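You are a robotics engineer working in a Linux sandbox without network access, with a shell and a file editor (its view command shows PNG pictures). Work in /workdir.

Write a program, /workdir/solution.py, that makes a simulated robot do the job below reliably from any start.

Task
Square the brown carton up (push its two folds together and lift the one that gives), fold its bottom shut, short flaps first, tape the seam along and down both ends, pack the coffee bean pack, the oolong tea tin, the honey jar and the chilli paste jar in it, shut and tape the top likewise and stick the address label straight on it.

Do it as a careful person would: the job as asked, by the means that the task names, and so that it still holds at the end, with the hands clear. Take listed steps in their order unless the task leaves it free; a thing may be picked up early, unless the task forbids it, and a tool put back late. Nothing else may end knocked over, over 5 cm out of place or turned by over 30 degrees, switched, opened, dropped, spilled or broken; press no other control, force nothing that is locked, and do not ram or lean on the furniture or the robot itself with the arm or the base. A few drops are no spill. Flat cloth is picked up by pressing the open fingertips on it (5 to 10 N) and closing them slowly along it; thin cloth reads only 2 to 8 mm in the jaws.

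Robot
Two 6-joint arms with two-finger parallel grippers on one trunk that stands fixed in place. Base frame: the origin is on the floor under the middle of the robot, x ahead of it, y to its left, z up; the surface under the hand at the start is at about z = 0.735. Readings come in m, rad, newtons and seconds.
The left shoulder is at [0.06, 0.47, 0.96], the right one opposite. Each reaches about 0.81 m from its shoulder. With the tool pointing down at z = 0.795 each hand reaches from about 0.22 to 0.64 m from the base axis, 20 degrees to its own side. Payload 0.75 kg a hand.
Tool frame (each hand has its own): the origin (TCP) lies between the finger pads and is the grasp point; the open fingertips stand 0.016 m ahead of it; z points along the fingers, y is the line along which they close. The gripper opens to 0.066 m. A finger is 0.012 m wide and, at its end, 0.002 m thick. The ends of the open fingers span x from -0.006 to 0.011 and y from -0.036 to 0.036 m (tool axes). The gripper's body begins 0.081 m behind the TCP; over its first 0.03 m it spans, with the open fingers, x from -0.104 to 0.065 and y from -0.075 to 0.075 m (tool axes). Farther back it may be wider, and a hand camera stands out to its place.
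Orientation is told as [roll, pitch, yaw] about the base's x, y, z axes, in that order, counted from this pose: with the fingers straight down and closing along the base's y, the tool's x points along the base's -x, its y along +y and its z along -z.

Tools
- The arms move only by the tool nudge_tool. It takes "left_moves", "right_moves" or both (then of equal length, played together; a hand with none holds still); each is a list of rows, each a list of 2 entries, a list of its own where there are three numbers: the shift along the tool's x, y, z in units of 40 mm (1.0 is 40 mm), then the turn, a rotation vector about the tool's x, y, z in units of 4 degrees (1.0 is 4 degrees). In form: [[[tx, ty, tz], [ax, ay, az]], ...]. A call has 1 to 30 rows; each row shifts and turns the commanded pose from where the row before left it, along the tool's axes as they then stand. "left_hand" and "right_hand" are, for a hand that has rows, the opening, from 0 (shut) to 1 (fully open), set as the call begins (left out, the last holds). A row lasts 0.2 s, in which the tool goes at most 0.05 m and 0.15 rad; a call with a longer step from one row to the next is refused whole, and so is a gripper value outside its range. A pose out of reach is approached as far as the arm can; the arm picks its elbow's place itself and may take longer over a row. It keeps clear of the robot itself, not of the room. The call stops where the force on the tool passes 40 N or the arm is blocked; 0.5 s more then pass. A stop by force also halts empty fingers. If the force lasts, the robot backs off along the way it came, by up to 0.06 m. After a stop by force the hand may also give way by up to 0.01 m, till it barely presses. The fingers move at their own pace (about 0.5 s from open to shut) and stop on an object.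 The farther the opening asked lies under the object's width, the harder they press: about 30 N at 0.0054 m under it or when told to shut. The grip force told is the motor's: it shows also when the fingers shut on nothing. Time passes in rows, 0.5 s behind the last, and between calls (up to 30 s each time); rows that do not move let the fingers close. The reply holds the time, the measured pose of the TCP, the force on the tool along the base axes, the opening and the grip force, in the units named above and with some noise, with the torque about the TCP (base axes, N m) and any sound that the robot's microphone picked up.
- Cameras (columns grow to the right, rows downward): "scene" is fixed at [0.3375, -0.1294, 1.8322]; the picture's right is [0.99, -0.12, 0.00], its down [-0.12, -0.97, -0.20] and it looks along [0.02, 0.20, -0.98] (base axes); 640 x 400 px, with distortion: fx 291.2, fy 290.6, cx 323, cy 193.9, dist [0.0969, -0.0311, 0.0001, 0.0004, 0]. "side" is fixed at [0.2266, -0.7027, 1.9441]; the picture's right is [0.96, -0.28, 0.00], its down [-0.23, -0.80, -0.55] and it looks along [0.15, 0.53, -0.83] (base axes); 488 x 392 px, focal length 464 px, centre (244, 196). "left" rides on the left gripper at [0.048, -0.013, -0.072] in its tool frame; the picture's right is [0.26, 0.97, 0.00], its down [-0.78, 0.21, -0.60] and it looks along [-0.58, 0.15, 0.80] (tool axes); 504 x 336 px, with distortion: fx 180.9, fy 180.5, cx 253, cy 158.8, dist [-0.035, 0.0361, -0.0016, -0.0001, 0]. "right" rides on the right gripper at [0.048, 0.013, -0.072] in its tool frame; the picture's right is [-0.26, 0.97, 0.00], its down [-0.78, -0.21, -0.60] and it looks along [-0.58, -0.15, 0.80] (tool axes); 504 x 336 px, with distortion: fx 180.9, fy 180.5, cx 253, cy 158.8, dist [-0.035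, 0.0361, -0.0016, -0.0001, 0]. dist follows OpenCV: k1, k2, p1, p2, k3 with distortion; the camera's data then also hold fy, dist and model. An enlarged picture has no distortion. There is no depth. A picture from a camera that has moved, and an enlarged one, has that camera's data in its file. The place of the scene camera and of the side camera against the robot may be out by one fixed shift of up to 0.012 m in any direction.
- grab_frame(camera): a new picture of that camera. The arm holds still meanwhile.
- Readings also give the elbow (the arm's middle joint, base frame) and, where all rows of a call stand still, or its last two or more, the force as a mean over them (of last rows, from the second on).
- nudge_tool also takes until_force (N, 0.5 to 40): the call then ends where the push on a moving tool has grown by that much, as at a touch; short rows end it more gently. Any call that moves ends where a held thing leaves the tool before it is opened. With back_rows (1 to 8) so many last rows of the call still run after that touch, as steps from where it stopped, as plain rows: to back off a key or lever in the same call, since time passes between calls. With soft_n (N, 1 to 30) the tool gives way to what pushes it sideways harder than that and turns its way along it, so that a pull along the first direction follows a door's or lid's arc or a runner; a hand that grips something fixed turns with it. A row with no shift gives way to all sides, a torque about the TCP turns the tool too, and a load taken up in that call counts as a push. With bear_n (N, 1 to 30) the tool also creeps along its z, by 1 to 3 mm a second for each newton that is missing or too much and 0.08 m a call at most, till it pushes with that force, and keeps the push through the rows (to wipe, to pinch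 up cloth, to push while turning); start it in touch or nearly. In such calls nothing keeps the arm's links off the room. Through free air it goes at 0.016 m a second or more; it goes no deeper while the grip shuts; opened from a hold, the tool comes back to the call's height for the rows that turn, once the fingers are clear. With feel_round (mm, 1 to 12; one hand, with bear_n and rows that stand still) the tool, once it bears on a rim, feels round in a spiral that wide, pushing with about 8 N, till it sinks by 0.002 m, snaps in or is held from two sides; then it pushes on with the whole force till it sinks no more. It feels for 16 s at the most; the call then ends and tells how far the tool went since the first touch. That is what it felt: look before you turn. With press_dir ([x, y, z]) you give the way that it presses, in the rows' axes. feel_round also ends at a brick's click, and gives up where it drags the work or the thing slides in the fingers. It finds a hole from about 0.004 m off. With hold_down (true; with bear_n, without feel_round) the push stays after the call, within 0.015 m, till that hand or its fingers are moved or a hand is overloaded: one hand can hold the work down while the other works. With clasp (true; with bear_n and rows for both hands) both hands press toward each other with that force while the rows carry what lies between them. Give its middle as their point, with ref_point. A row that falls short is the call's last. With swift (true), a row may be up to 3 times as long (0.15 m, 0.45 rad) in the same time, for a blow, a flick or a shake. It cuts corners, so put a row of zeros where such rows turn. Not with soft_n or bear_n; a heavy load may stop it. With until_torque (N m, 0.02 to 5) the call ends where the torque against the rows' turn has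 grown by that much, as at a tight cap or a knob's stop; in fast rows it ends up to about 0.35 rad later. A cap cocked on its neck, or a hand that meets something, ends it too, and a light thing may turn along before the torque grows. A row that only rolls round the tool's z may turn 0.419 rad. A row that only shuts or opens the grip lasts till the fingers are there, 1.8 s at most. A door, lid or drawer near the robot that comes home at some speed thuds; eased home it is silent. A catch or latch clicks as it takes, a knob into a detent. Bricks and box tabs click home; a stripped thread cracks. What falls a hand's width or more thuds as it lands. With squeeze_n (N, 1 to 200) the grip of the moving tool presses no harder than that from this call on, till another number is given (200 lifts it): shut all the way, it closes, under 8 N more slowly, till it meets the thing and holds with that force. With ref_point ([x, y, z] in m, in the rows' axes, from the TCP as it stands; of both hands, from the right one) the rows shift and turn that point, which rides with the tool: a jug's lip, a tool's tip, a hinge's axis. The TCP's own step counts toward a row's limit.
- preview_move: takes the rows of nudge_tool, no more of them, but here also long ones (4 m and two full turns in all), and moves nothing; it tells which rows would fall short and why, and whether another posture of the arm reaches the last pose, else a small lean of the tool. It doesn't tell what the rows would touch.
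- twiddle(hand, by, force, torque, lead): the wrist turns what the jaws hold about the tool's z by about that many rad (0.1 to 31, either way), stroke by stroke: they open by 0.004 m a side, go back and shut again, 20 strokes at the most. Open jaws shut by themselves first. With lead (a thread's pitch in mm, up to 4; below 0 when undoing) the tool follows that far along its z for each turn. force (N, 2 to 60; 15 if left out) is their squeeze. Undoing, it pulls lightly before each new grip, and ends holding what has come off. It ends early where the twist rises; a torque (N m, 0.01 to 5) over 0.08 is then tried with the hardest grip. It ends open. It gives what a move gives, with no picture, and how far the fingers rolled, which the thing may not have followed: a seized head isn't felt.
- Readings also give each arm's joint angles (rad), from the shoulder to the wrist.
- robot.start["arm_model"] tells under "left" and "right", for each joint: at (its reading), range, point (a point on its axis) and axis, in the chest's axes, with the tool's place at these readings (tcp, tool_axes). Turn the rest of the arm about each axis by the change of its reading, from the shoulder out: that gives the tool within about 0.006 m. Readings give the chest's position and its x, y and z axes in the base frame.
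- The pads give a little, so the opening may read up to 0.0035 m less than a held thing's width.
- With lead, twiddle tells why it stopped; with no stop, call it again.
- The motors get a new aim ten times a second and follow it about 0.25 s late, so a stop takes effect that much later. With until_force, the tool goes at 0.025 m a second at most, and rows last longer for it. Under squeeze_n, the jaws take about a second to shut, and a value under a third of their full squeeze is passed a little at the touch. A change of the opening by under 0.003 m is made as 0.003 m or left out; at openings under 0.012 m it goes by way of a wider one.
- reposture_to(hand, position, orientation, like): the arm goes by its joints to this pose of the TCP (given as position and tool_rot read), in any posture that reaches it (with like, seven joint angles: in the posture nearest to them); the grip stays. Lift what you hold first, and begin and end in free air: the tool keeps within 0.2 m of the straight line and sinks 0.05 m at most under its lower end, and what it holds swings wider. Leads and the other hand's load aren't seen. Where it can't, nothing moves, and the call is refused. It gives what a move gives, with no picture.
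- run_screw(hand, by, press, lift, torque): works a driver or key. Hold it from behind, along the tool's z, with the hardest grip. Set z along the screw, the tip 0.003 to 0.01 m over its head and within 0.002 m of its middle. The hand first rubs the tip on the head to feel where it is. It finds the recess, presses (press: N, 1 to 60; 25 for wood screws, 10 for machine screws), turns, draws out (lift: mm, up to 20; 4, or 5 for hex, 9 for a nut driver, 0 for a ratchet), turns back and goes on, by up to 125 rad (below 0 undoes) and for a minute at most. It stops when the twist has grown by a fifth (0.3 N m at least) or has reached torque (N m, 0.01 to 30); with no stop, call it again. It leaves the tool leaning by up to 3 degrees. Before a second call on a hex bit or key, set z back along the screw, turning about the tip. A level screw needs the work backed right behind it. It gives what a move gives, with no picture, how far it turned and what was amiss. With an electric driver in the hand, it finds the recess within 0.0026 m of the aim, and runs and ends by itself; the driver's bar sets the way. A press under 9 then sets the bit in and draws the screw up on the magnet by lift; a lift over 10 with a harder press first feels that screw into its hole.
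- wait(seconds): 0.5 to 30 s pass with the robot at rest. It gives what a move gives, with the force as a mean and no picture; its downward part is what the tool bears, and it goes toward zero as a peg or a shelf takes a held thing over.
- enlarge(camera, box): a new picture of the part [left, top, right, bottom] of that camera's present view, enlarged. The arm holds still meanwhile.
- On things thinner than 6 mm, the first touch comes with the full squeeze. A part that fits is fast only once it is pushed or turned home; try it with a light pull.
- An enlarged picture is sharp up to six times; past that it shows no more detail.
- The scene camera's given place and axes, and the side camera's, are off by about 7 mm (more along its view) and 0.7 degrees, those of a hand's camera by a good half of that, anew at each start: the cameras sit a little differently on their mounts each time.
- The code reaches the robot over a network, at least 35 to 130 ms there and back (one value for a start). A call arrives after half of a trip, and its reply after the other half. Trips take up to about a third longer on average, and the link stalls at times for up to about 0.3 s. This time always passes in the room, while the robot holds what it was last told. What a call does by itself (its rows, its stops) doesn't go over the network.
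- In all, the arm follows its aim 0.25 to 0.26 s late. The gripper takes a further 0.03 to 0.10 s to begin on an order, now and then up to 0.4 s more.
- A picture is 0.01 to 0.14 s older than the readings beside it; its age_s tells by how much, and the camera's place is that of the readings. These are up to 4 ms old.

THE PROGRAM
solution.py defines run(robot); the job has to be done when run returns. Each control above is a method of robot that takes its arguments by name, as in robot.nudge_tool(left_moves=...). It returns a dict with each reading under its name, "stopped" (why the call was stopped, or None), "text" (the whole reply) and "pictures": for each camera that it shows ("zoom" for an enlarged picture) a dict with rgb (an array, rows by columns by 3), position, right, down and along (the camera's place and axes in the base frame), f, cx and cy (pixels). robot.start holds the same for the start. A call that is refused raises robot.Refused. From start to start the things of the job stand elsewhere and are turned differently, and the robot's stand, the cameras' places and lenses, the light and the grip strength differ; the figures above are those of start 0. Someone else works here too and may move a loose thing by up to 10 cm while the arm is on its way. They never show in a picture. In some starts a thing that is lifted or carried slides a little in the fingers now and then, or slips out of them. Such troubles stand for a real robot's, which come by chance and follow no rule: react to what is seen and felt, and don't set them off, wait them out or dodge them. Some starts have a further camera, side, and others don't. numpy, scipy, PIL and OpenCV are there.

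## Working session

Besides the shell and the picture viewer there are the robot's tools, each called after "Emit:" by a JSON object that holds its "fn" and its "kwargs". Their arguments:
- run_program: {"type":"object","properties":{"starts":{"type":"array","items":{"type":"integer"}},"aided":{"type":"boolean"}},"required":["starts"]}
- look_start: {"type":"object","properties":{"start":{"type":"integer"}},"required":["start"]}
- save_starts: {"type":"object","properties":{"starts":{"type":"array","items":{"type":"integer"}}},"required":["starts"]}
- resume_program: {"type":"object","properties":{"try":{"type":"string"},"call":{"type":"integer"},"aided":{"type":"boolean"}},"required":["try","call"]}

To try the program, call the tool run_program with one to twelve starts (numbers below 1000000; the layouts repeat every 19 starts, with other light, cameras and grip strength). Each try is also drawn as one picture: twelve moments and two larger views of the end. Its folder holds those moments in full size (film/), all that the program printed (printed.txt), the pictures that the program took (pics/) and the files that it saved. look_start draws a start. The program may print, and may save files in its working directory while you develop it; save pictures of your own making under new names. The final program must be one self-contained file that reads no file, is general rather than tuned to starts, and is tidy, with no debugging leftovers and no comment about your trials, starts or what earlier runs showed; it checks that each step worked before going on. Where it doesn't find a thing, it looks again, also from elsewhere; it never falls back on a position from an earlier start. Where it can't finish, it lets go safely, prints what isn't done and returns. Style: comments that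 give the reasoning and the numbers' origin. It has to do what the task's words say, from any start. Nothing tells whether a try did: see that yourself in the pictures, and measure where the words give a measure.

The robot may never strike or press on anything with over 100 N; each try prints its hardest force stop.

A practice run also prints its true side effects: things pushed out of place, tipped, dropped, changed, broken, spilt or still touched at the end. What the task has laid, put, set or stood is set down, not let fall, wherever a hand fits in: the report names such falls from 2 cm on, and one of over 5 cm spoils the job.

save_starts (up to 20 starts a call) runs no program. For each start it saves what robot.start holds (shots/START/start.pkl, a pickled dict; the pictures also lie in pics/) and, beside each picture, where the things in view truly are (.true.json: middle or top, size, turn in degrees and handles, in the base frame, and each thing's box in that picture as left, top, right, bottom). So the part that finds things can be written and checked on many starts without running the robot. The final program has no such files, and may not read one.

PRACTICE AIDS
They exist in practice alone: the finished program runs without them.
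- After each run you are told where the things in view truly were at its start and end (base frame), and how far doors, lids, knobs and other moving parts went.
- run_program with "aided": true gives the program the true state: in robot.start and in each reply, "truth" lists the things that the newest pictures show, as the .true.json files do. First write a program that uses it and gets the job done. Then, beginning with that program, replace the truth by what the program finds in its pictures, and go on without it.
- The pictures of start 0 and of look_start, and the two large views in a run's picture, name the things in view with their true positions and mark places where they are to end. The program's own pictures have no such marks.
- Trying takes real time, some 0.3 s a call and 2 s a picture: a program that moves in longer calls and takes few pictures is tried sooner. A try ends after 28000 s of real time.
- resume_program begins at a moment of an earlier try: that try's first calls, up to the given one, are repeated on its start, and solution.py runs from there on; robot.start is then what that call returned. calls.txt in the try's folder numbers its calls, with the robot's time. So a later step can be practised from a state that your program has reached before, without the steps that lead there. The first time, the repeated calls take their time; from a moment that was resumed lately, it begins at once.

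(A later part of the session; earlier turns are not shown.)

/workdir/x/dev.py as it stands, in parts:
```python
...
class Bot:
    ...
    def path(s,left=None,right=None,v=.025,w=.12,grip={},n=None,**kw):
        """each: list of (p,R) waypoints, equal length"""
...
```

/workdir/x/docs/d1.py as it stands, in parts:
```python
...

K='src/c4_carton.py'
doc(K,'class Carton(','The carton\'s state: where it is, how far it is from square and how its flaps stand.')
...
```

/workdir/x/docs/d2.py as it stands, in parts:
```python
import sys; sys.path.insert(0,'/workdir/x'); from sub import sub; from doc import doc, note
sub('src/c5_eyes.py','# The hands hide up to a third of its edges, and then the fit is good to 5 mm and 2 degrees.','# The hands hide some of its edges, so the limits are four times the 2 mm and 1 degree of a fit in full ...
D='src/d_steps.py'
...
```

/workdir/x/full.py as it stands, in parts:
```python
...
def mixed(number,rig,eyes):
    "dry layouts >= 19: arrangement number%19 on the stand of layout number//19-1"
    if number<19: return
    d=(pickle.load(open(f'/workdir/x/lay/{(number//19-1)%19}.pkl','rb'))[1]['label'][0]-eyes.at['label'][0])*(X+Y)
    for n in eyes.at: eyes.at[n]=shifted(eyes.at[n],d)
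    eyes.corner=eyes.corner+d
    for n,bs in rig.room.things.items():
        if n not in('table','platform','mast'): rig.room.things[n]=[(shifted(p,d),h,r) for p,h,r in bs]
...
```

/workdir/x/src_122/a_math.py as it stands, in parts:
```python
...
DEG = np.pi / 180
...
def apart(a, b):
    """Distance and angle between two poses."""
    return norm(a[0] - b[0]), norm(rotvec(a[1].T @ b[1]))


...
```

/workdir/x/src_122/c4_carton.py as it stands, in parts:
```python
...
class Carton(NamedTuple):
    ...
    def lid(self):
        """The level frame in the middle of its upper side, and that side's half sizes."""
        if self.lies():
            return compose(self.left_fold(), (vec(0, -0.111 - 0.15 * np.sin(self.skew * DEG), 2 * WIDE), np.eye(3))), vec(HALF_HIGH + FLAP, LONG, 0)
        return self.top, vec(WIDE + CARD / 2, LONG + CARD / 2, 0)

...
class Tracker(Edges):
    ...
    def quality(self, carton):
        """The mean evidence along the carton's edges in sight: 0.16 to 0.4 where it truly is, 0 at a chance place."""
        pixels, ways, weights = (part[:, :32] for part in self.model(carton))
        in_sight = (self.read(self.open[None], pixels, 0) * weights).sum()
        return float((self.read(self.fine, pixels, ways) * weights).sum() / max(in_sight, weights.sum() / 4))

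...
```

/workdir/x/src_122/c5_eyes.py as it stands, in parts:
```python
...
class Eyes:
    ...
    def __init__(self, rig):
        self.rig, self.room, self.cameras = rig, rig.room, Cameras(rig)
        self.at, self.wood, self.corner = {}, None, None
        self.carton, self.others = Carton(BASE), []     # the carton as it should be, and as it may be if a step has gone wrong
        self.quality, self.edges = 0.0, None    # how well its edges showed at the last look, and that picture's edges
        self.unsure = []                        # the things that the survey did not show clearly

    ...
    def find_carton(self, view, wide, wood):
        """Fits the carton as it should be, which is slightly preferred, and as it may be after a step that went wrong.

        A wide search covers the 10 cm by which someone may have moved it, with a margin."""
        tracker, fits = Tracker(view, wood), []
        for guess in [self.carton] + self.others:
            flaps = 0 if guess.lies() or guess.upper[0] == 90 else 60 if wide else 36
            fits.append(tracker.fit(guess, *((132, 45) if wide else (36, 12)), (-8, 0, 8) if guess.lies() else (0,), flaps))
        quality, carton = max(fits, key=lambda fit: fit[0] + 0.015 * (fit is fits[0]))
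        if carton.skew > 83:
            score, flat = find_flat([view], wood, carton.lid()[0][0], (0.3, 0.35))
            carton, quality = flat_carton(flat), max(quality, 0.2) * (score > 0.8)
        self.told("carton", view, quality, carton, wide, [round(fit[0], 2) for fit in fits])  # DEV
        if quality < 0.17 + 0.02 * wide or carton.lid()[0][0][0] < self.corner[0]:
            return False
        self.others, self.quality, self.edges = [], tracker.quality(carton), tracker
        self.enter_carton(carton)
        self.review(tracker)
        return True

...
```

View /workdir/runs/122_start123/film.png

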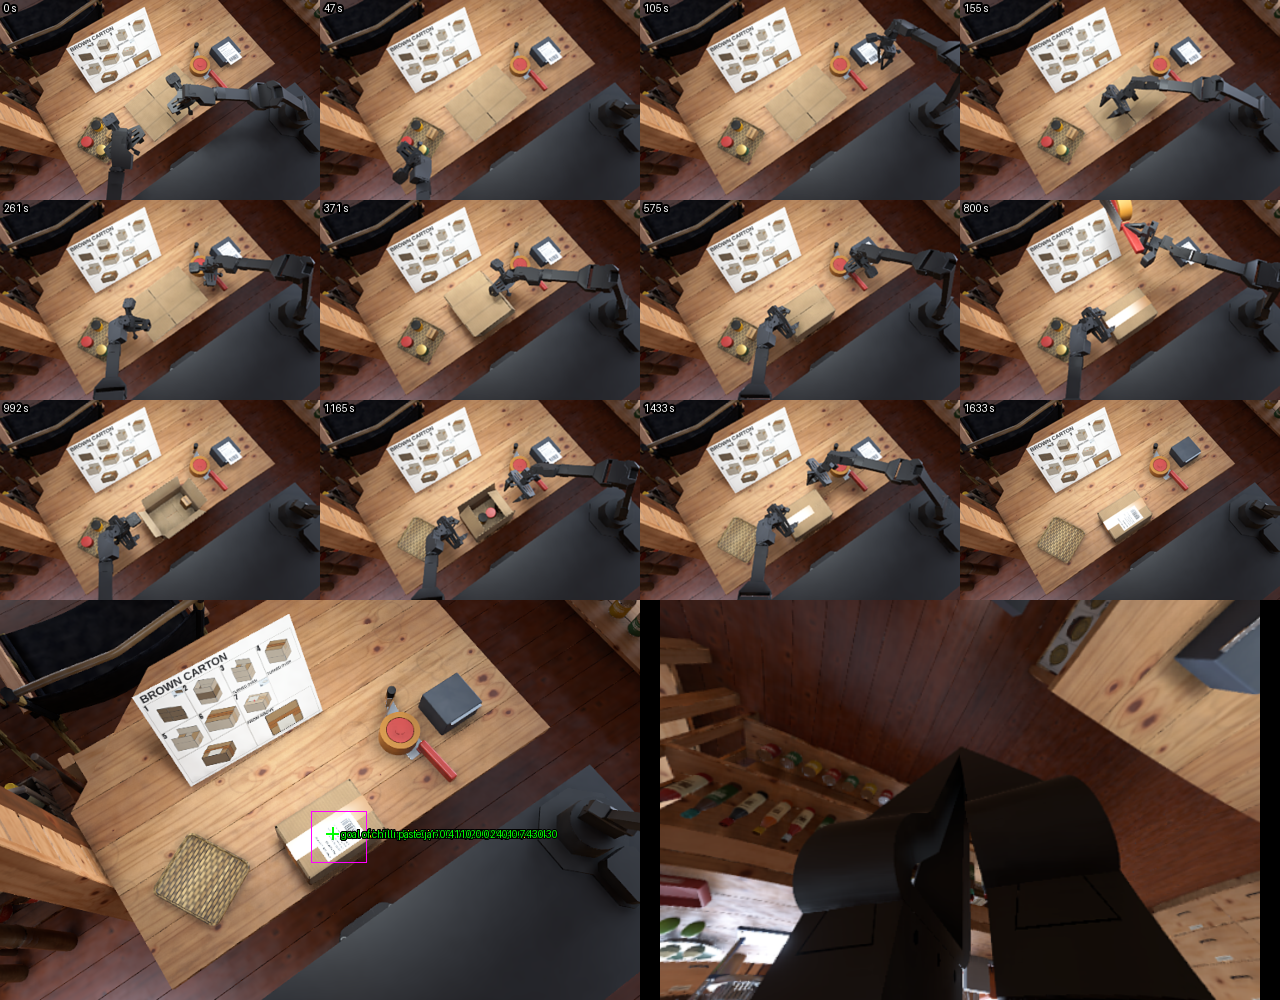

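```bash
cd /workdir; python3 - <<'E'
import sys; sys.path.insert(0,'/workdir/x'); from sub import sub
sub('src/c5_eyes.py','''        if quality < 0.17 + 0.02 * wide or carton.lid()[0][0][0] < self.corner[0]:
''','''        # In flat light less is asked, after what the last look showed; least of all where the best fit of a wide
        # search lies just where the carton should be, which chance would do once in a hundred times.
        distance, angle = apart(carton.lid()[0], self.carton.lid()[0])
        share, least = (0.5, 0.11) if wide and distance < 0.012 and angle < 4 * DEG else (0.85, 0.15)
        if quality < np.clip(share * self.quality, least, 0.17 + 0.02 * wide) or carton.lid()[0][0][0] < self.corner[0]:
''','''self.quality, self.edges = 0.0, None ''','''self.quality, self.edges = 0.3, None ''')
sub('src/c4_carton.py','0.16 to 0.4 where it truly is','0.15 to 0.4 where it truly is')
E
sed -n '/^def apart/,/^$/p' src/a_math.py; sed -n 640,692p runs/122_start123/calls.txt | awk '{printf "%s:%s:%s ", $1,$2,substr($4,1,4)}'; echo; sed -n 607,645p runs/122_start131/calls.txt | awk '{printf "%s:%s:%s ", $1,$2,substr($4,1,4)}'; echo; sed -n '/def follow/,/def settle/p' src/b_rig.py; sed -n '/def take_gun/,/def strip/p' src/d_steps.py
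```

```text
def apart(a, b):
    """Distance and angle between two poses."""
    return norm(a[0] - b[0]), norm(rotvec(a[1].T @ b[1]))

640:1222.9:nudg 641:1224.1:nudg 642:1225.5:nudg 643:1225.6:enla 644:1227.3:nudg 645:1234.0:nudg 646:1237.6:nudg 647:1238.8:nudg 648:1238.8:enla 649:1240.2:nudg 650:1241.2:nudg 651:1244.1:nudg 652:1244.2:enla 653:1245.3:nudg 654:1247.3:nudg 655:1248.5:repo 656:1249.5:nudg 657:1250.5:nudg 658:1251.5:nudg 659:1253.0:wait 660:1255.0:nudg 661:1259.6:nudg 662:1266.2:nudg 663:1268.4:nudg 664:1268.5:enla 665:1274.5:nudg 666:1274.6:enla 667:1275.9:nudg 668:1276.9:nudg 669:1279.9:nudg 670:1280.0:enla 671:1286.7:nudg 672:1291.9:nudg 673:1293.0:wait 674:1293.1:grab 675:1294.4:nudg 676:1295.3:nudg 677:1296.3:nudg 678:1298.1:nudg 679:1299.1:nudg 680:1301.9:nudg 681:1304.5:nudg 682:1305.6:nudg 683:1307.6:nudg 684:1308.7:wait 685:1308.8:grab 686:1309.2:enla 687:1311.9:nudg 688:1318.5:nudg 689:1320.0:nudg 690:1321.2:repo 691:1324.8:nudg 692:1326.6:nudg 
607:1171.8:nudg 608:1178.5:nudg 609:1182.0:nudg 610:1183.2:nudg 611:1183.3:enla 612:1184.5:nudg 613:1185.5:nudg 614:1186.5:nudg 615:1189.4:nudg 616:1189.5:enla 617:1190.6:nudg 618:1192.2:nudg 619:1193.3:repo 620:1198.3:nudg 621:1199.9:nudg 622:1200.9:wait 623:1201.0:grab 624:1202.2:nudg 625:1203.2:nudg 626:1204.9:nudg 627:1205.9:nudg 628:1208.7:nudg 629:1211.3:nudg 630:1212.5:nudg 631:1214.4:nudg 632:1215.5:wait 633:1215.5:grab 634:1216.0:enla 635:1218.8:nudg 636:1225.4:nudg 637:1226.7:repo 638:1228.1:nudg 639:1231.1:nudg 640:1232.1:wait 641:1232.2:grab 642:1234.2:nudg 643:1235.1:nudg 644:1236.7:nudg 645:1238.9:nudg 
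    def follow(self, tracks, opening=None, **options):
        """Plays tracks of joint readings."""
        if self.trail and set(self.trail[0]) <= set(tracks):
            self.trail += [dict(zip(self.trail[0], goals)) for goals in zip(*(tracks[hand] for hand in self.trail[0]))]
        for hand, track in tracks.items():
            self.arms[hand].way_in += list(track)
        return self.send({hand: [self.arms[hand].aim(q) for q in track] for hand, track in tracks.items()},
                         opening, **options)

    def sample(self, routes, step, turn, starts=None):
        """Cuts routes (lists of poses, equally long for both hands) into steps that the hands take together."""
        out = {hand: [starts[hand] if starts else self.goal(hand)] for hand in routes}
        for i in range(len(next(iter(routes.values())))):
            legs = {hand: (out[hand][-1], route[i]) for hand, route in routes.items()}
            n = int(np.ceil(max(max(norm(b[0] - a[0]) / step, norm(rotvec(a[1].T @ b[1])) / turn, 0.5)
                                for a, b in legs.values())))
            for hand, (a, b) in legs.items():
                out[hand] += [between(a, b, (k + 1) / n) for k in range(n)]
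        return {hand: poses[1:] for hand, poses in out.items()}

    def plan(self, hand, route, roll=None):
        """The track of joint readings along a route, or None. Of two wrist postures with slack, the nearer is taken.

        With `roll`, the track has to begin with the forearm's roll within a good quarter turn of that."""
        arm = self.arms[hand]
        poses = route[:1] + self.sample({hand: route[1:]}, 0.03, 0.15, {hand: route[0]})[hand]
        tracks = [arm.track(poses, q) for q in arm.postures(route[0]) if roll is None or abs(q[3] - roll) < 1.75]
        return max((t for t in tracks if t), default=None,
                   key=lambda t: min(0.3, *map(slack, t)) - 0.02 * np.abs(t[0] - arm.goal).sum())

    def move(self, routes, step=0.025, turn=0.11, opening=None, **options):
        """Takes one or both tools in straight lines through the given poses; step and turn are per 0.2 s row."""
        routes = {hand: route if isinstance(route, list) else [route] for hand, route in routes.items()}
        tracks = {}
        for hand, poses in self.sample(routes, step, turn).items():
            tracks[hand] = self.arms[hand].track(poses, self.arms[hand].goal)
            if tracks[hand] is None:
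                raise Trouble(f"the {hand} arm cannot reach along the way it needs")
        if not self.follow(tracks, opening, **options):
            raise Stop("a hand has met something")

    def swivel(self, shifts):
        """Makes small level shifts with the first joint alone: the tools slide sideways too, but keep their height."""
        tracks = {}
        for hand, shift in shifts.items():
            per_radian = SIGN[hand] * np.cross(Z, self.goal(hand)[0] - SHOULDER[hand]) @ unit(shift)
            tracks[hand] = [self.arms[hand].goal + np.eye(6)[0] * t * norm(shift) / per_radian for t in (0.25, 0.5, 0.75, 1)]
        return self.follow(tracks)

    def pressing(self, hand, pose, force):
        """The pose to aim at so that the fingertips, which are held at `pose`, push with that force."""
        q = self.arms[hand].solve(pose, self.arms[hand].goal)
        if q is None:
            return pose
        tips = np.array([place(forward(hand, q + change), POINT) for change in np.eye(7, 6) * 1e-4])
        levers = (tips[:6] - tips[6]) / 1e-4
        return shifted(pose, levers @ force / STIFFNESS @ levers)

    def miss(self, hand, point=POINT):
        """From where that point of the tool was sent to where it is."""
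        return place(self.pose(hand), point) - place(self.goal(hand), point)

    def settle(self, *hands, point=POINT, within=0.0015, rounds=4):
    def take_gun(self):
        """Picks the gun up by its handle.

        Its 0.33 kg turn it in the fingers in any case. So the handle is first raised with a light grip while the nose
        stays on the table, to a droop of 24 degrees, which the hard grip then keeps."""
        rig = self.rig

        def routes_of(gun, _):
            arc = [self.gun_on_its_nose(gun, GUN_GRASP[0], angle * DEG) for angle in (0, 12, 24)]
            return {"right": [shifted(arc[0], Z * 0.07), *arc, shifted(arc[-1], Z * 0.075)]}

        if rig.best([0], partial(routes_of, self.look("gun")), ("gun",), 0.036)[0] < 0:
            self.drag_gun()
        gun, _, routes = self.begin("gun", [0], routes_of, "take the tape gun", 0.036)
        self.note_gun(gun)
        self.play(routes, 1, 2, step=0.012)
        rig.settle("right")
        rig.take(["right"], 0.022, 10)
        self.play(routes, 2, 4, step=0.01)
        rig.grip({"right": 0}, squeeze_n=200)
        self.play(routes, 4, step=0.012)
        self.grasp = GUN_GRASP[0], rot_y(-24 * DEG) @ GUN_GRASP[1]
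        rig.room.remove("gun")
        self.feel_gun()

    def feel_gun(self):
        """Looks how the gun sits in the hand. Returns whether that is firm enough to tape with: the fingers well on its
        handle, and not levered apart by it."""
        self.rig.check_hold()
        seen = self.eyes.gun_in_hand()
        self.grasp = seen or self.grasp
        self.rig.arms["right"].load = balls_at(invert(self.grasp), GUN_BALLS)
        slid = self.grasp[0] - GUN_GRASP[0]
        return seen is not None and slid[0] > -0.025 and slid[2] < 0.012 and self.rig.width("right") < LEVERED

    def check_gun(self):
        if not self.feel_gun():
            raise Trouble("the tape gun has slid in the fingers")

    def return_gun(self):
        """Sets the gun down in its place, nose first, and lowers the handle about the nose till it lies."""
        rig = self.rig

        def way_down(tilt):
            droop = np.arctan2(self.grasp[1][0, 2], -self.grasp[1][2, 2])
            tilt = min(tilt * DEG, droop)
            arc = [self.gun_on_its_nose(self.gun_home, self.grasp[0], (droop - tilt) * t, tilt) for t in (1, 0.75, 0.5, 0.25, 0)]
            return {"right": [shifted(arc[0], Z * 0.045), *arc[:-1], shifted(arc[-1], Z * 0.006), shifted(arc[-1], -Z * 0.002)]}

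        tilt, _ = rig.enter((24, 12, 0), way_down, "put the tape gun back", ("table",))
        rig.settle("right", rounds=3)
        self.feel_gun()
        self.play(way_down(tilt), 1, -1, step=0.01)
        self.play(way_down(tilt), -1, step=0.004)
        rig.release(0.036)
        rig.arms["right"].load, self.grasp = NO_BALLS, None
        self.eyes.enter("gun", self.gun_home)
        rig.move({"right": shifted(rig.goal("right"), Z * 0.1)})

    def strip(self):
```

Emit:
{"fn": "run_program", "kwargs": {"starts": [127,134,136,141,143,145]}}

```text
start 127: the program ran to its end; ended at 1584 s after 830 calls; force stops 0; side effects: none; picture: runs/123_start127/film.png
truly, at the start (base frame, m): brown carton middle [0.378, 0.239, 0.737], turned -93.0 degrees; coffee bean pack middle [0.33, 0.616, 0.779], turned -11.0 degrees; brown carton inside top [0.334, 0.241, 0.813], turned -93.0 degrees; oolong tea tin middle [0.419, 0.599, 0.776], turned -11.0 degrees; honey jar middle [0.313, 0.527, 0.771], turned -11.0 degrees; chilli paste jar middle [0.402, 0.51, 0.765], turned -11.0 degrees; address label middle [0.394, -0.256, 0.81], turned -90.0 degrees; brown carton back bottom flap middle [0.282, 0.093, 0.746], turned to 0.0 degrees (shut 90.0, open 0.0); brown carton back wall middle [0.371, 0.089, 0.746], turned to 178.0 degrees (shut 90.0, open 0.0); red tape gun middle [0.422, -0.106, 0.764], turned -2.0 degrees; brown carton back top flap middle [0.46, 0.085, 0.746], turned to 0.0 degrees (shut 90.0, open 0.0); brown carton front bottom flap middle [0.289, 0.243, 0.737], turned to 0.0 degrees (shut 90.0, open 0.0); brown carton left bottom flap middle [0.295, 0.278, 0.743], turned to 0.0 degrees (shut 90.0, open 0.0); brown carton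 left wall middle [0.38, 0.274, 0.743], turned to 2.0 degrees (shut 90.0, open 0.0); flat produce tray middle [0.366, 0.563, 0.742], turned -11.0 degrees; brown carton front top flap middle [0.467, 0.234, 0.737], turned to 0.0 degrees (shut 90.0, open 0.0)
truly, at the end (base frame, m): brown carton middle [0.475, 0.118, 0.787], turned -94.0 degrees; coffee bean pack middle [0.402, 0.209, 0.781], turned 177.0 degrees; brown carton inside top [0.398, 0.123, 0.743], turned -94.0 degrees; oolong tea tin middle [0.389, 0.037, 0.778], turned 166.0 degrees; honey jar middle [0.393, 0.092, 0.772], turned 165.0 degrees; chilli paste jar middle [0.398, 0.146, 0.766], turned 163.0 degrees; address label middle [0.369, 0.118, 0.84], turned -5.0 degrees
truly, parts that move: brown carton back bottom flap turns from 90 (shut) to 0 (open) degrees: 0 at the start, 0 to 90.3 on the way, 90 at the end; brown carton back wall turns from 90 (shut) to 0 (open) degrees: 178 at the start, 45 to 178 on the way, 91.2 at the end; brown carton back top flap turns from 90 (shut) to 0 (open) degrees: 0 at the start, -58.3 to 90.3 on the way, 90.2 at the end; brown carton front bottom flap turns from 90 (shut) to 0 (open) degrees: 0 at the start, 0 to 90.3 on the way, 90 at the end; brown carton left bottom flap turns from 90 (shut) to 0 (open) degrees: 0 at the start, -11.5 to 91.7 on the way, 89.7 at the end; brown carton left wall turns from 90 (shut) to 0 (open) degrees: 2 at the start, 2 to 135 on the way, 88.8 at the end; brown carton front top flap turns from 90 (shut) to 0 (open) degrees: 0 at the start, -53.6 to 90.3 on the way, 90.1 at the end; brown carton left top flap turns from 90 (shut) to 0 (open) degrees: 0 at the start, -44 to 93.7 on the way, 89.9 at the end
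While trying to tape the top's seam and one end: a thing has slipped out of the fingers

start 134: the program ran to its end; ended at 1548 s after 804 calls; force stops 0; side effects: none; picture: runs/123_start134/film.png
truly, at the start (base frame, m): brown carton middle [0.374, 0.029, 0.737], turned -87.0 degrees; coffee bean pack middle [0.33, 0.372, 0.779], turned 70.0 degrees; brown carton inside top [0.329, 0.027, 0.813], turned -87.0 degrees; oolong tea tin middle [0.362, 0.456, 0.776], turned 70.0 degrees; honey jar middle [0.414, 0.34, 0.771], turned 70.0 degrees; chilli paste jar middle [0.446, 0.424, 0.765], turned 70.0 degrees; address label middle [0.394, -0.456, 0.81], turned -90.0 degrees; brown carton back wall middle [0.381, -0.121, 0.746], turned to 178.0 degrees (shut 90.0, open 0.0); brown carton back bottom flap middle [0.292, -0.125, 0.746], turned to 0.0 degrees (shut 90.0, open 0.0); brown carton left wall middle [0.372, 0.064, 0.743], turned to 2.0 degrees (shut 90.0, open 0.0); brown carton front bottom flap middle [0.285, 0.025, 0.737], turned to 0.0 degrees (shut 90.0, open 0.0); brown carton left bottom flap middle [0.288, 0.06, 0.743], turned to 0.0 degrees (shut 90.0, open 0.0); brown carton back top flap middle [0.469, -0.117, 0.746], turned to 0.0 degrees (shut 90.0, open 0.0); flat produce tray middle [0.388, 0.398, 0.742], turned 70.0 degrees; brown carton front top flap middle [0.463, 0.033, 0.737], turned to 0.0 degrees (shut 90.0, open 0.0); brown carton left top flap middle [0.457, 0.068, 0.743], turned to 0.0 degrees (shut 90.0, open 0.0)
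truly, at the end (base frame, m): brown carton middle [0.479, 0.022, 0.787], turned -92.0 degrees; coffee bean pack middle [0.406, 0.113, 0.781], turned -1.0 degrees; brown carton inside top [0.402, 0.024, 0.743], turned -92.0 degrees; oolong tea tin middle [0.401, -0.062, 0.778], turned -105.0 degrees; honey jar middle [0.405, -0.013, 0.773], turned 129.0 degrees; chilli paste jar middle [0.406, 0.038, 0.765], turned -170.0 degrees; address label middle [0.373, 0.02, 0.84], turned -1.0 degrees
truly, parts that move: brown carton back wall turns from 90 (shut) to 0 (open) degrees: 178 at the start, 45 to 178 on the way, 91 at the end; brown carton back bottom flap turns from 90 (shut) to 0 (open) degrees: 0 at the start, -0.6 to 90.3 on the way, 90 at the end; brown carton left wall turns from 90 (shut) to 0 (open) degrees: 2 at the start, 2 to 135 on the way, 89 at the end; brown carton front bottom flap turns from 90 (shut) to 0 (open) degrees: 0 at the start, -0.3 to 90.3 on the way, 90 at the end; brown carton left bottom flap turns from 90 (shut) to 0 (open) degrees: 0 at the start, -0.5 to 90 on the way, 89.7 at the end; brown carton back top flap turns from 90 (shut) to 0 (open) degrees: 0 at the start, -59.3 to 90.3 on the way, 90.3 at the end; brown carton front top flap turns from 90 (shut) to 0 (open) degrees: 0 at the start, -56.8 to 90.3 on the way, 90.3 at the end; brown carton left top flap turns from 90 (shut) to 0 (open) degrees: 0 at the start, -43.7 to 99.3 on the way, 90 at the end
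the chilli paste jar does not show clearly in its place in the carton

start 136: the program ran to its end; ended at 1557 s after 837 calls; force stops 0; side effects: none; picture: runs/123_start136/film.png
truly, at the start (base frame, m): brown carton middle [0.373, 0.016, 0.737], turned -91.0 degrees; coffee bean pack middle [0.516, 0.232, 0.779], turned -172.0 degrees; brown carton inside top [0.329, 0.017, 0.813], turned -91.0 degrees; oolong tea tin middle [0.427, 0.219, 0.776], turned -172.0 degrees; honey jar middle [0.503, 0.321, 0.771], turned -172.0 degrees; chilli paste jar middle [0.414, 0.308, 0.765], turned -172.0 degrees; address label middle [0.394, -0.456, 0.81], turned -90.0 degrees; brown carton back wall middle [0.37, -0.133, 0.746], turned to 178.0 degrees (shut 90.0, open 0.0); brown carton back bottom flap middle [0.282, -0.132, 0.746], turned to 0.0 degrees (shut 90.0, open 0.0); brown carton left wall middle [0.374, 0.051, 0.743], turned to 2.0 degrees (shut 90.0, open 0.0); brown carton front bottom flap middle [0.285, 0.018, 0.737], turned to 0.0 degrees (shut 90.0, open 0.0); brown carton back top flap middle [0.459, -0.135, 0.746], turned to 0.0 degrees (shut 90.0, open 0.0); brown carton left bottom flap middle [0.289, 0.053, 0.743], turned to 0.0 degrees (shut 90.0, open 0.0); brown carton front top flap middle [0.462, 0.015, 0.737], turned to 0.0 degrees (shut 90.0, open 0.0); flat produce tray middle [0.465, 0.27, 0.742], turned -172.0 degrees; brown carton left top flap middle [0.459, 0.05, 0.743], turned to 0.0 degrees (shut 90.0, open 0.0)
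truly, at the end (base frame, m): brown carton middle [0.461, 0.026, 0.787], turned -92.0 degrees; coffee bean pack middle [0.386, 0.116, 0.781], turned -2.0 degrees; brown carton inside top [0.385, 0.028, 0.743], turned -92.0 degrees; oolong tea tin middle [0.383, -0.056, 0.778], turned 163.0 degrees; honey jar middle [0.381, 0.002, 0.772], turned 5.0 degrees; chilli paste jar middle [0.381, 0.056, 0.766], turned 5.0 degrees; address label middle [0.352, 0.026, 0.84], turned -1.0 degrees
truly, parts that move: brown carton back wall turns from 90 (shut) to 0 (open) degrees: 178 at the start, 45 to 178 on the way, 89.6 at the end; brown carton back bottom flap turns from 90 (shut) to 0 (open) degrees: 0 at the start, -0.3 to 90.3 on the way, 90 at the end; brown carton left wall turns from 90 (shut) to 0 (open) degrees: 2 at the start, 2 to 135 on the way, 90.4 at the end; brown carton front bottom flap turns from 90 (shut) to 0 (open) degrees: 0 at the start, -0.3 to 90.3 on the way, 90 at the end; brown carton back top flap turns from 90 (shut) to 0 (open) degrees: 0 at the start, -58.1 to 90.3 on the way, 90.3 at the end; brown carton left bottom flap turns from 90 (shut) to 0 (open) degrees: 0 at the start, -2 to 91.3 on the way, 89.7 at the end; brown carton front top flap turns from 90 (shut) to 0 (open) degrees: 0 at the start, -58.1 to 90.3 on the way, 90.2 at the end; brown carton left top flap turns from 90 (shut) to 0 (open) degrees: 0 at the start, -42.9 to 96.8 on the way, 89.9 at the end

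start 141: the program ran to its end; ended at 741 s after 361 calls; force stops 2, the hardest at 46 N; side effects: none; picture: runs/123_start141/film.png
truly, at the start (base frame, m): brown carton middle [0.372, 0.176, 0.737], turned -92.0 degrees; coffee bean pack middle [0.43, 0.433, 0.779], turned -127.0 degrees; brown carton inside top [0.328, 0.178, 0.813], turned -92.0 degrees; oolong tea tin middle [0.375, 0.362, 0.776], turned -127.0 degrees; honey jar middle [0.359, 0.488, 0.771], turned -127.0 degrees; chilli paste jar middle [0.304, 0.417, 0.765], turned -127.0 degrees; address label middle [0.394, -0.306, 0.81], turned -90.0 degrees; brown carton back bottom flap middle [0.277, 0.03, 0.746], turned to 0.0 degrees (shut 90.0, open 0.0); brown carton back wall middle [0.366, 0.027, 0.746], turned to 178.0 degrees (shut 90.0, open 0.0); brown carton back top flap middle [0.454, 0.023, 0.746], turned to 0.0 degrees (shut 90.0, open 0.0); brown carton front bottom flap middle [0.283, 0.18, 0.737], turned to 0.0 degrees (shut 90.0, open 0.0); red tape gun middle [0.409, -0.165, 0.764], turned 0.0 degrees; flat produce tray middle [0.367, 0.425, 0.742], turned -127.0 degrees; brown carton left bottom flap middle [0.289, 0.215, 0.743], turned to 0.0 degrees (shut 90.0, open 0.0); brown carton left wall middle [0.374, 0.211, 0.743], turned to 2.0 degrees (shut 90.0, open 0.0); brown carton front top flap middle [0.461, 0.172, 0.737], turned to 0.0 degrees (shut 90.0, open 0.0)
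truly, at the end (base frame, m): brown carton middle [0.458, 0.207, 0.745], turned -84.0 degrees; coffee bean pack middle [0.431, 0.44, 0.779], turned -126.0 degrees; brown carton inside top [0.416, 0.199, 0.822], turned -84.0 degrees; oolong tea tin middle [0.378, 0.367, 0.776], turned -126.0 degrees; honey jar middle [0.358, 0.493, 0.771], turned -126.0 degrees; chilli paste jar middle [0.305, 0.42, 0.765], turned -126.0 degrees; address label middle [0.394, -0.306, 0.81], turned -90.0 degrees
truly, parts that move: brown carton back bottom flap turns from 90 (shut) to 0 (open) degrees: 0 at the start, -0.6 to 0 on the way, -0.5 at the end; brown carton back wall turns from 90 (shut) to 0 (open) degrees: 178 at the start, 170.2 to 178 on the way, 178 at the end; brown carton back top flap turns from 90 (shut) to 0 (open) degrees: 0 at the start, -1.3 to 0 on the way, -1.3 at the end; brown carton front bottom flap turns from 90 (shut) to 0 (open) degrees: 0 at the start, 0 to 2.7 on the way, 1.5 at the end; brown carton left bottom flap turns from 90 (shut) to 0 (open) degrees: 0 at the start, -2.3 to 0.3 on the way, -1.3 at the end; brown carton left wall turns from 90 (shut) to 0 (open) degrees: 2 at the start, 2 to 9.8 on the way, 2 at the end; brown carton front top flap turns from 90 (shut) to 0 (open) degrees: 0 at the start, 0 to 1.3 on the way, 1.3 at the end; brown carton left top flap turns from 90 (shut) to 0 (open) degrees: 0 at the start, -1.3 to 0 on the way, -1.3 at the end
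While trying to square the carton up: the right arm cannot reach along the way it needs
While trying to square the carton up: the right arm cannot reach along the way it needs
While trying to square the carton up: the right arm cannot reach along the way it needs
While trying to square the carton up: a hand has met something
While trying to square the carton up: a hand has met something
Stopped: could not square the carton up. Not done: square the carton up; stand it bottom up; set it straight; fold the bottom's short flaps; fold the bottom's long flaps; tape the bottom's seam and one end; turn the carton round for the bottom's other end; tape the rest of the bottom's seam and that end; put the tape gun back in its place; lay it down; stand it on its bottom; spread its short flaps; spread its long flaps; pack the coffee bean pack; pack the oolong tea tin; pack the honey jar; pack the chilli paste jar; raise the top's long flaps; fold the top's short flaps; fold the top's long flaps; tape the top's seam and one end; turn the carton round for the top's other end; tape the rest of the top's seam and that end; put the tape gun back in its place; push the carton back for the label; lay the label on; smooth the label down.

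start 143: the program ran to its end; ended at 1524 s after 778 calls; force stops 0; side effects: none; picture: runs/123_start143/film.png
truly, at the start (base frame, m): brown carton middle [0.445, 0.179, 0.737], turned -90.0 degrees; coffee bean pack middle [0.494, 0.545, 0.779], turned -129.0 degrees; brown carton inside top [0.4, 0.179, 0.813], turned -90.0 degrees; oolong tea tin middle [0.437, 0.476, 0.776], turned -129.0 degrees; honey jar middle [0.425, 0.602, 0.771], turned -129.0 degrees; chilli paste jar middle [0.368, 0.533, 0.765], turned -129.0 degrees; address label middle [0.444, -0.306, 0.81], turned -90.0 degrees; brown carton back bottom flap middle [0.356, 0.029, 0.746], turned to 0.0 degrees (shut 90.0, open 0.0); brown carton back wall middle [0.445, 0.029, 0.746], turned to 178.0 degrees (shut 90.0, open 0.0); brown carton front bottom flap middle [0.356, 0.179, 0.737], turned to 0.0 degrees (shut 90.0, open 0.0); brown carton left bottom flap middle [0.36, 0.214, 0.743], turned to 0.0 degrees (shut 90.0, open 0.0); brown carton back top flap middle [0.534, 0.029, 0.746], turned to 0.0 degrees (shut 90.0, open 0.0); brown carton left wall middle [0.445, 0.214, 0.743], turned to 2.0 degrees (shut 90.0, open 0.0); red tape gun middle [0.476, -0.171, 0.764], turned 0.0 degrees; brown carton front top flap middle [0.534, 0.179, 0.737], turned to 0.0 degrees (shut 90.0, open 0.0); brown carton left top flap middle [0.53, 0.214, 0.743], turned to 0.0 degrees (shut 90.0, open 0.0)
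truly, at the end (base frame, m): brown carton middle [0.479, 0.094, 0.787], turned -90.0 degrees; coffee bean pack middle [0.404, 0.182, 0.781], turned -1.0 degrees; brown carton inside top [0.402, 0.093, 0.743], turned -90.0 degrees; oolong tea tin middle [0.403, 0.01, 0.778], turned 50.0 degrees; honey jar middle [0.402, 0.066, 0.772], turned -41.0 degrees; chilli paste jar middle [0.404, 0.121, 0.766], turned 50.0 degrees; address label middle [0.371, 0.089, 0.84], turned 1.0 degrees
truly, parts that move: brown carton back bottom flap turns from 90 (shut) to 0 (open) degrees: 0 at the start, 0 to 90.3 on the way, 90 at the end; brown carton back wall turns from 90 (shut) to 0 (open) degrees: 178 at the start, 45 to 178 on the way, 90 at the end; brown carton front bottom flap turns from 90 (shut) to 0 (open) degrees: 0 at the start, 0 to 90.3 on the way, 90 at the end; brown carton left bottom flap turns from 90 (shut) to 0 (open) degrees: 0 at the start, -12 to 90 on the way, 89.7 at the end; brown carton back top flap turns from 90 (shut) to 0 (open) degrees: 0 at the start, -60.4 to 90.3 on the way, 90.3 at the end; brown carton left wall turns from 90 (shut) to 0 (open) degrees: 2 at the start, 2 to 135 on the way, 90 at the end; brown carton front top flap turns from 90 (shut) to 0 (open) degrees: 0 at the start, -56.4 to 90.3 on the way, 90.1 at the end; brown carton left top flap turns from 90 (shut) to 0 (open) degrees: 0 at the start, -43.2 to 93.9 on the way, 89.9 at the end

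start 145: the program ran to its end; ended at 564 s after 282 calls; force stops 0; side effects: none; picture: runs/123_start145/film.png
truly, at the start (base frame, m): brown carton middle [0.436, 0.242, 0.737], turned -95.0 degrees; coffee bean pack middle [0.496, 0.608, 0.779], turned -66.0 degrees; brown carton inside top [0.391, 0.245, 0.813], turned -95.0 degrees; oolong tea tin middle [0.534, 0.526, 0.776], turned -66.0 degrees; honey jar middle [0.414, 0.57, 0.771], turned -66.0 degrees; chilli paste jar middle [0.452, 0.488, 0.765], turned -66.0 degrees; address label middle [0.444, -0.256, 0.81], turned -90.0 degrees; brown carton back bottom flap middle [0.335, 0.1, 0.746], turned to 0.0 degrees (shut 90.0, open 0.0); brown carton back wall middle [0.423, 0.092, 0.746], turned to 178.0 degrees (shut 90.0, open 0.0); red tape gun middle [0.448, -0.112, 0.764], turned 0.0 degrees; brown carton left bottom flap middle [0.354, 0.284, 0.743], turned to 0.0 degrees (shut 90.0, open 0.0); brown carton back top flap middle [0.512, 0.085, 0.746], turned to 0.0 degrees (shut 90.0, open 0.0); brown carton front bottom flap middle [0.347, 0.249, 0.737], turned to 0.0 degrees (shut 90.0, open 0.0); flat produce tray middle [0.474, 0.548, 0.742], turned -66.0 degrees; brown carton left wall middle [0.439, 0.277, 0.743], turned to 2.0 degrees (shut 90.0, open 0.0); brown carton left top flap middle [0.523, 0.27, 0.743], turned to 0.0 degrees (shut 90.0, open 0.0)
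truly, at the end (base frame, m): brown carton middle [0.423, 0.099, 0.861], turned -90.0 degrees; coffee bean pack middle [0.496, 0.608, 0.779], turned -66.0 degrees; brown carton inside top [0.5, 0.1, 0.906], turned -90.0 degrees; oolong tea tin middle [0.534, 0.526, 0.776], turned -66.0 degrees; honey jar middle [0.414, 0.57, 0.771], turned -66.0 degrees; chilli paste jar middle [0.452, 0.488, 0.765], turned -66.0 degrees; address label middle [0.444, -0.256, 0.81], turned -90.0 degrees
truly, parts that move: brown carton back bottom flap turns from 90 (shut) to 0 (open) degrees: 0 at the start, 0 to 36.8 on the way, 17.1 at the end; brown carton back wall turns from 90 (shut) to 0 (open) degrees: 178 at the start, 45 to 178 on the way, 90.1 at the end; brown carton left bottom flap turns from 90 (shut) to 0 (open) degrees: 0 at the start, -10.8 to 87 on the way, 80.5 at the end; brown carton back top flap turns from 90 (shut) to 0 (open) degrees: 0 at the start, 0 to 3 on the way, 1.2 at the end; brown carton front bottom flap turns from 90 (shut) to 0 (open) degrees: 0 at the start, -0.1 to 41.1 on the way, 17.1 at the end; brown carton left wall turns from 90 (shut) to 0 (open) degrees: 2 at the start, 2 to 135 on the way, 89.9 at the end; brown carton left top flap turns from 90 (shut) to 0 (open) degrees: 0 at the start, -0.4 to 0 on the way, -0.4 at the end; brown carton front top flap turns from 90 (shut) to 0 (open) degrees: 0 at the start, -7.1 to 2 on the way, -0.1 at the end
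While trying to fold the bottom's long flaps: the near flap jams on the short ones
While trying to fold the bottom's long flaps: there is no room or reach to move the carton
While trying to fold the bottom's long flaps: there is no room or reach to move the carton
While trying to fold the bottom's long flaps: there is no room or reach to move the carton
Stopped: could not fold the bottom's long flaps. Not done: fold the bottom's long flaps; tape the bottom's seam and one end; turn the carton round for the bottom's other end; tape the rest of the bottom's seam and that end; put the tape gun back in its place; lay it down; stand it on its bottom; spread its short flaps; spread its long flaps; pack the coffee bean pack; pack the oolong tea tin; pack the honey jar; pack the chilli paste jar; raise the top's long flaps; fold the top's short flaps; fold the top's long flaps; tape the top's seam and one end; turn the carton round for the top's other end; tape the rest of the top's seam and that end; put the tape gun back in its place; push the carton back for the label; lay the label on; smooth the label down.
```

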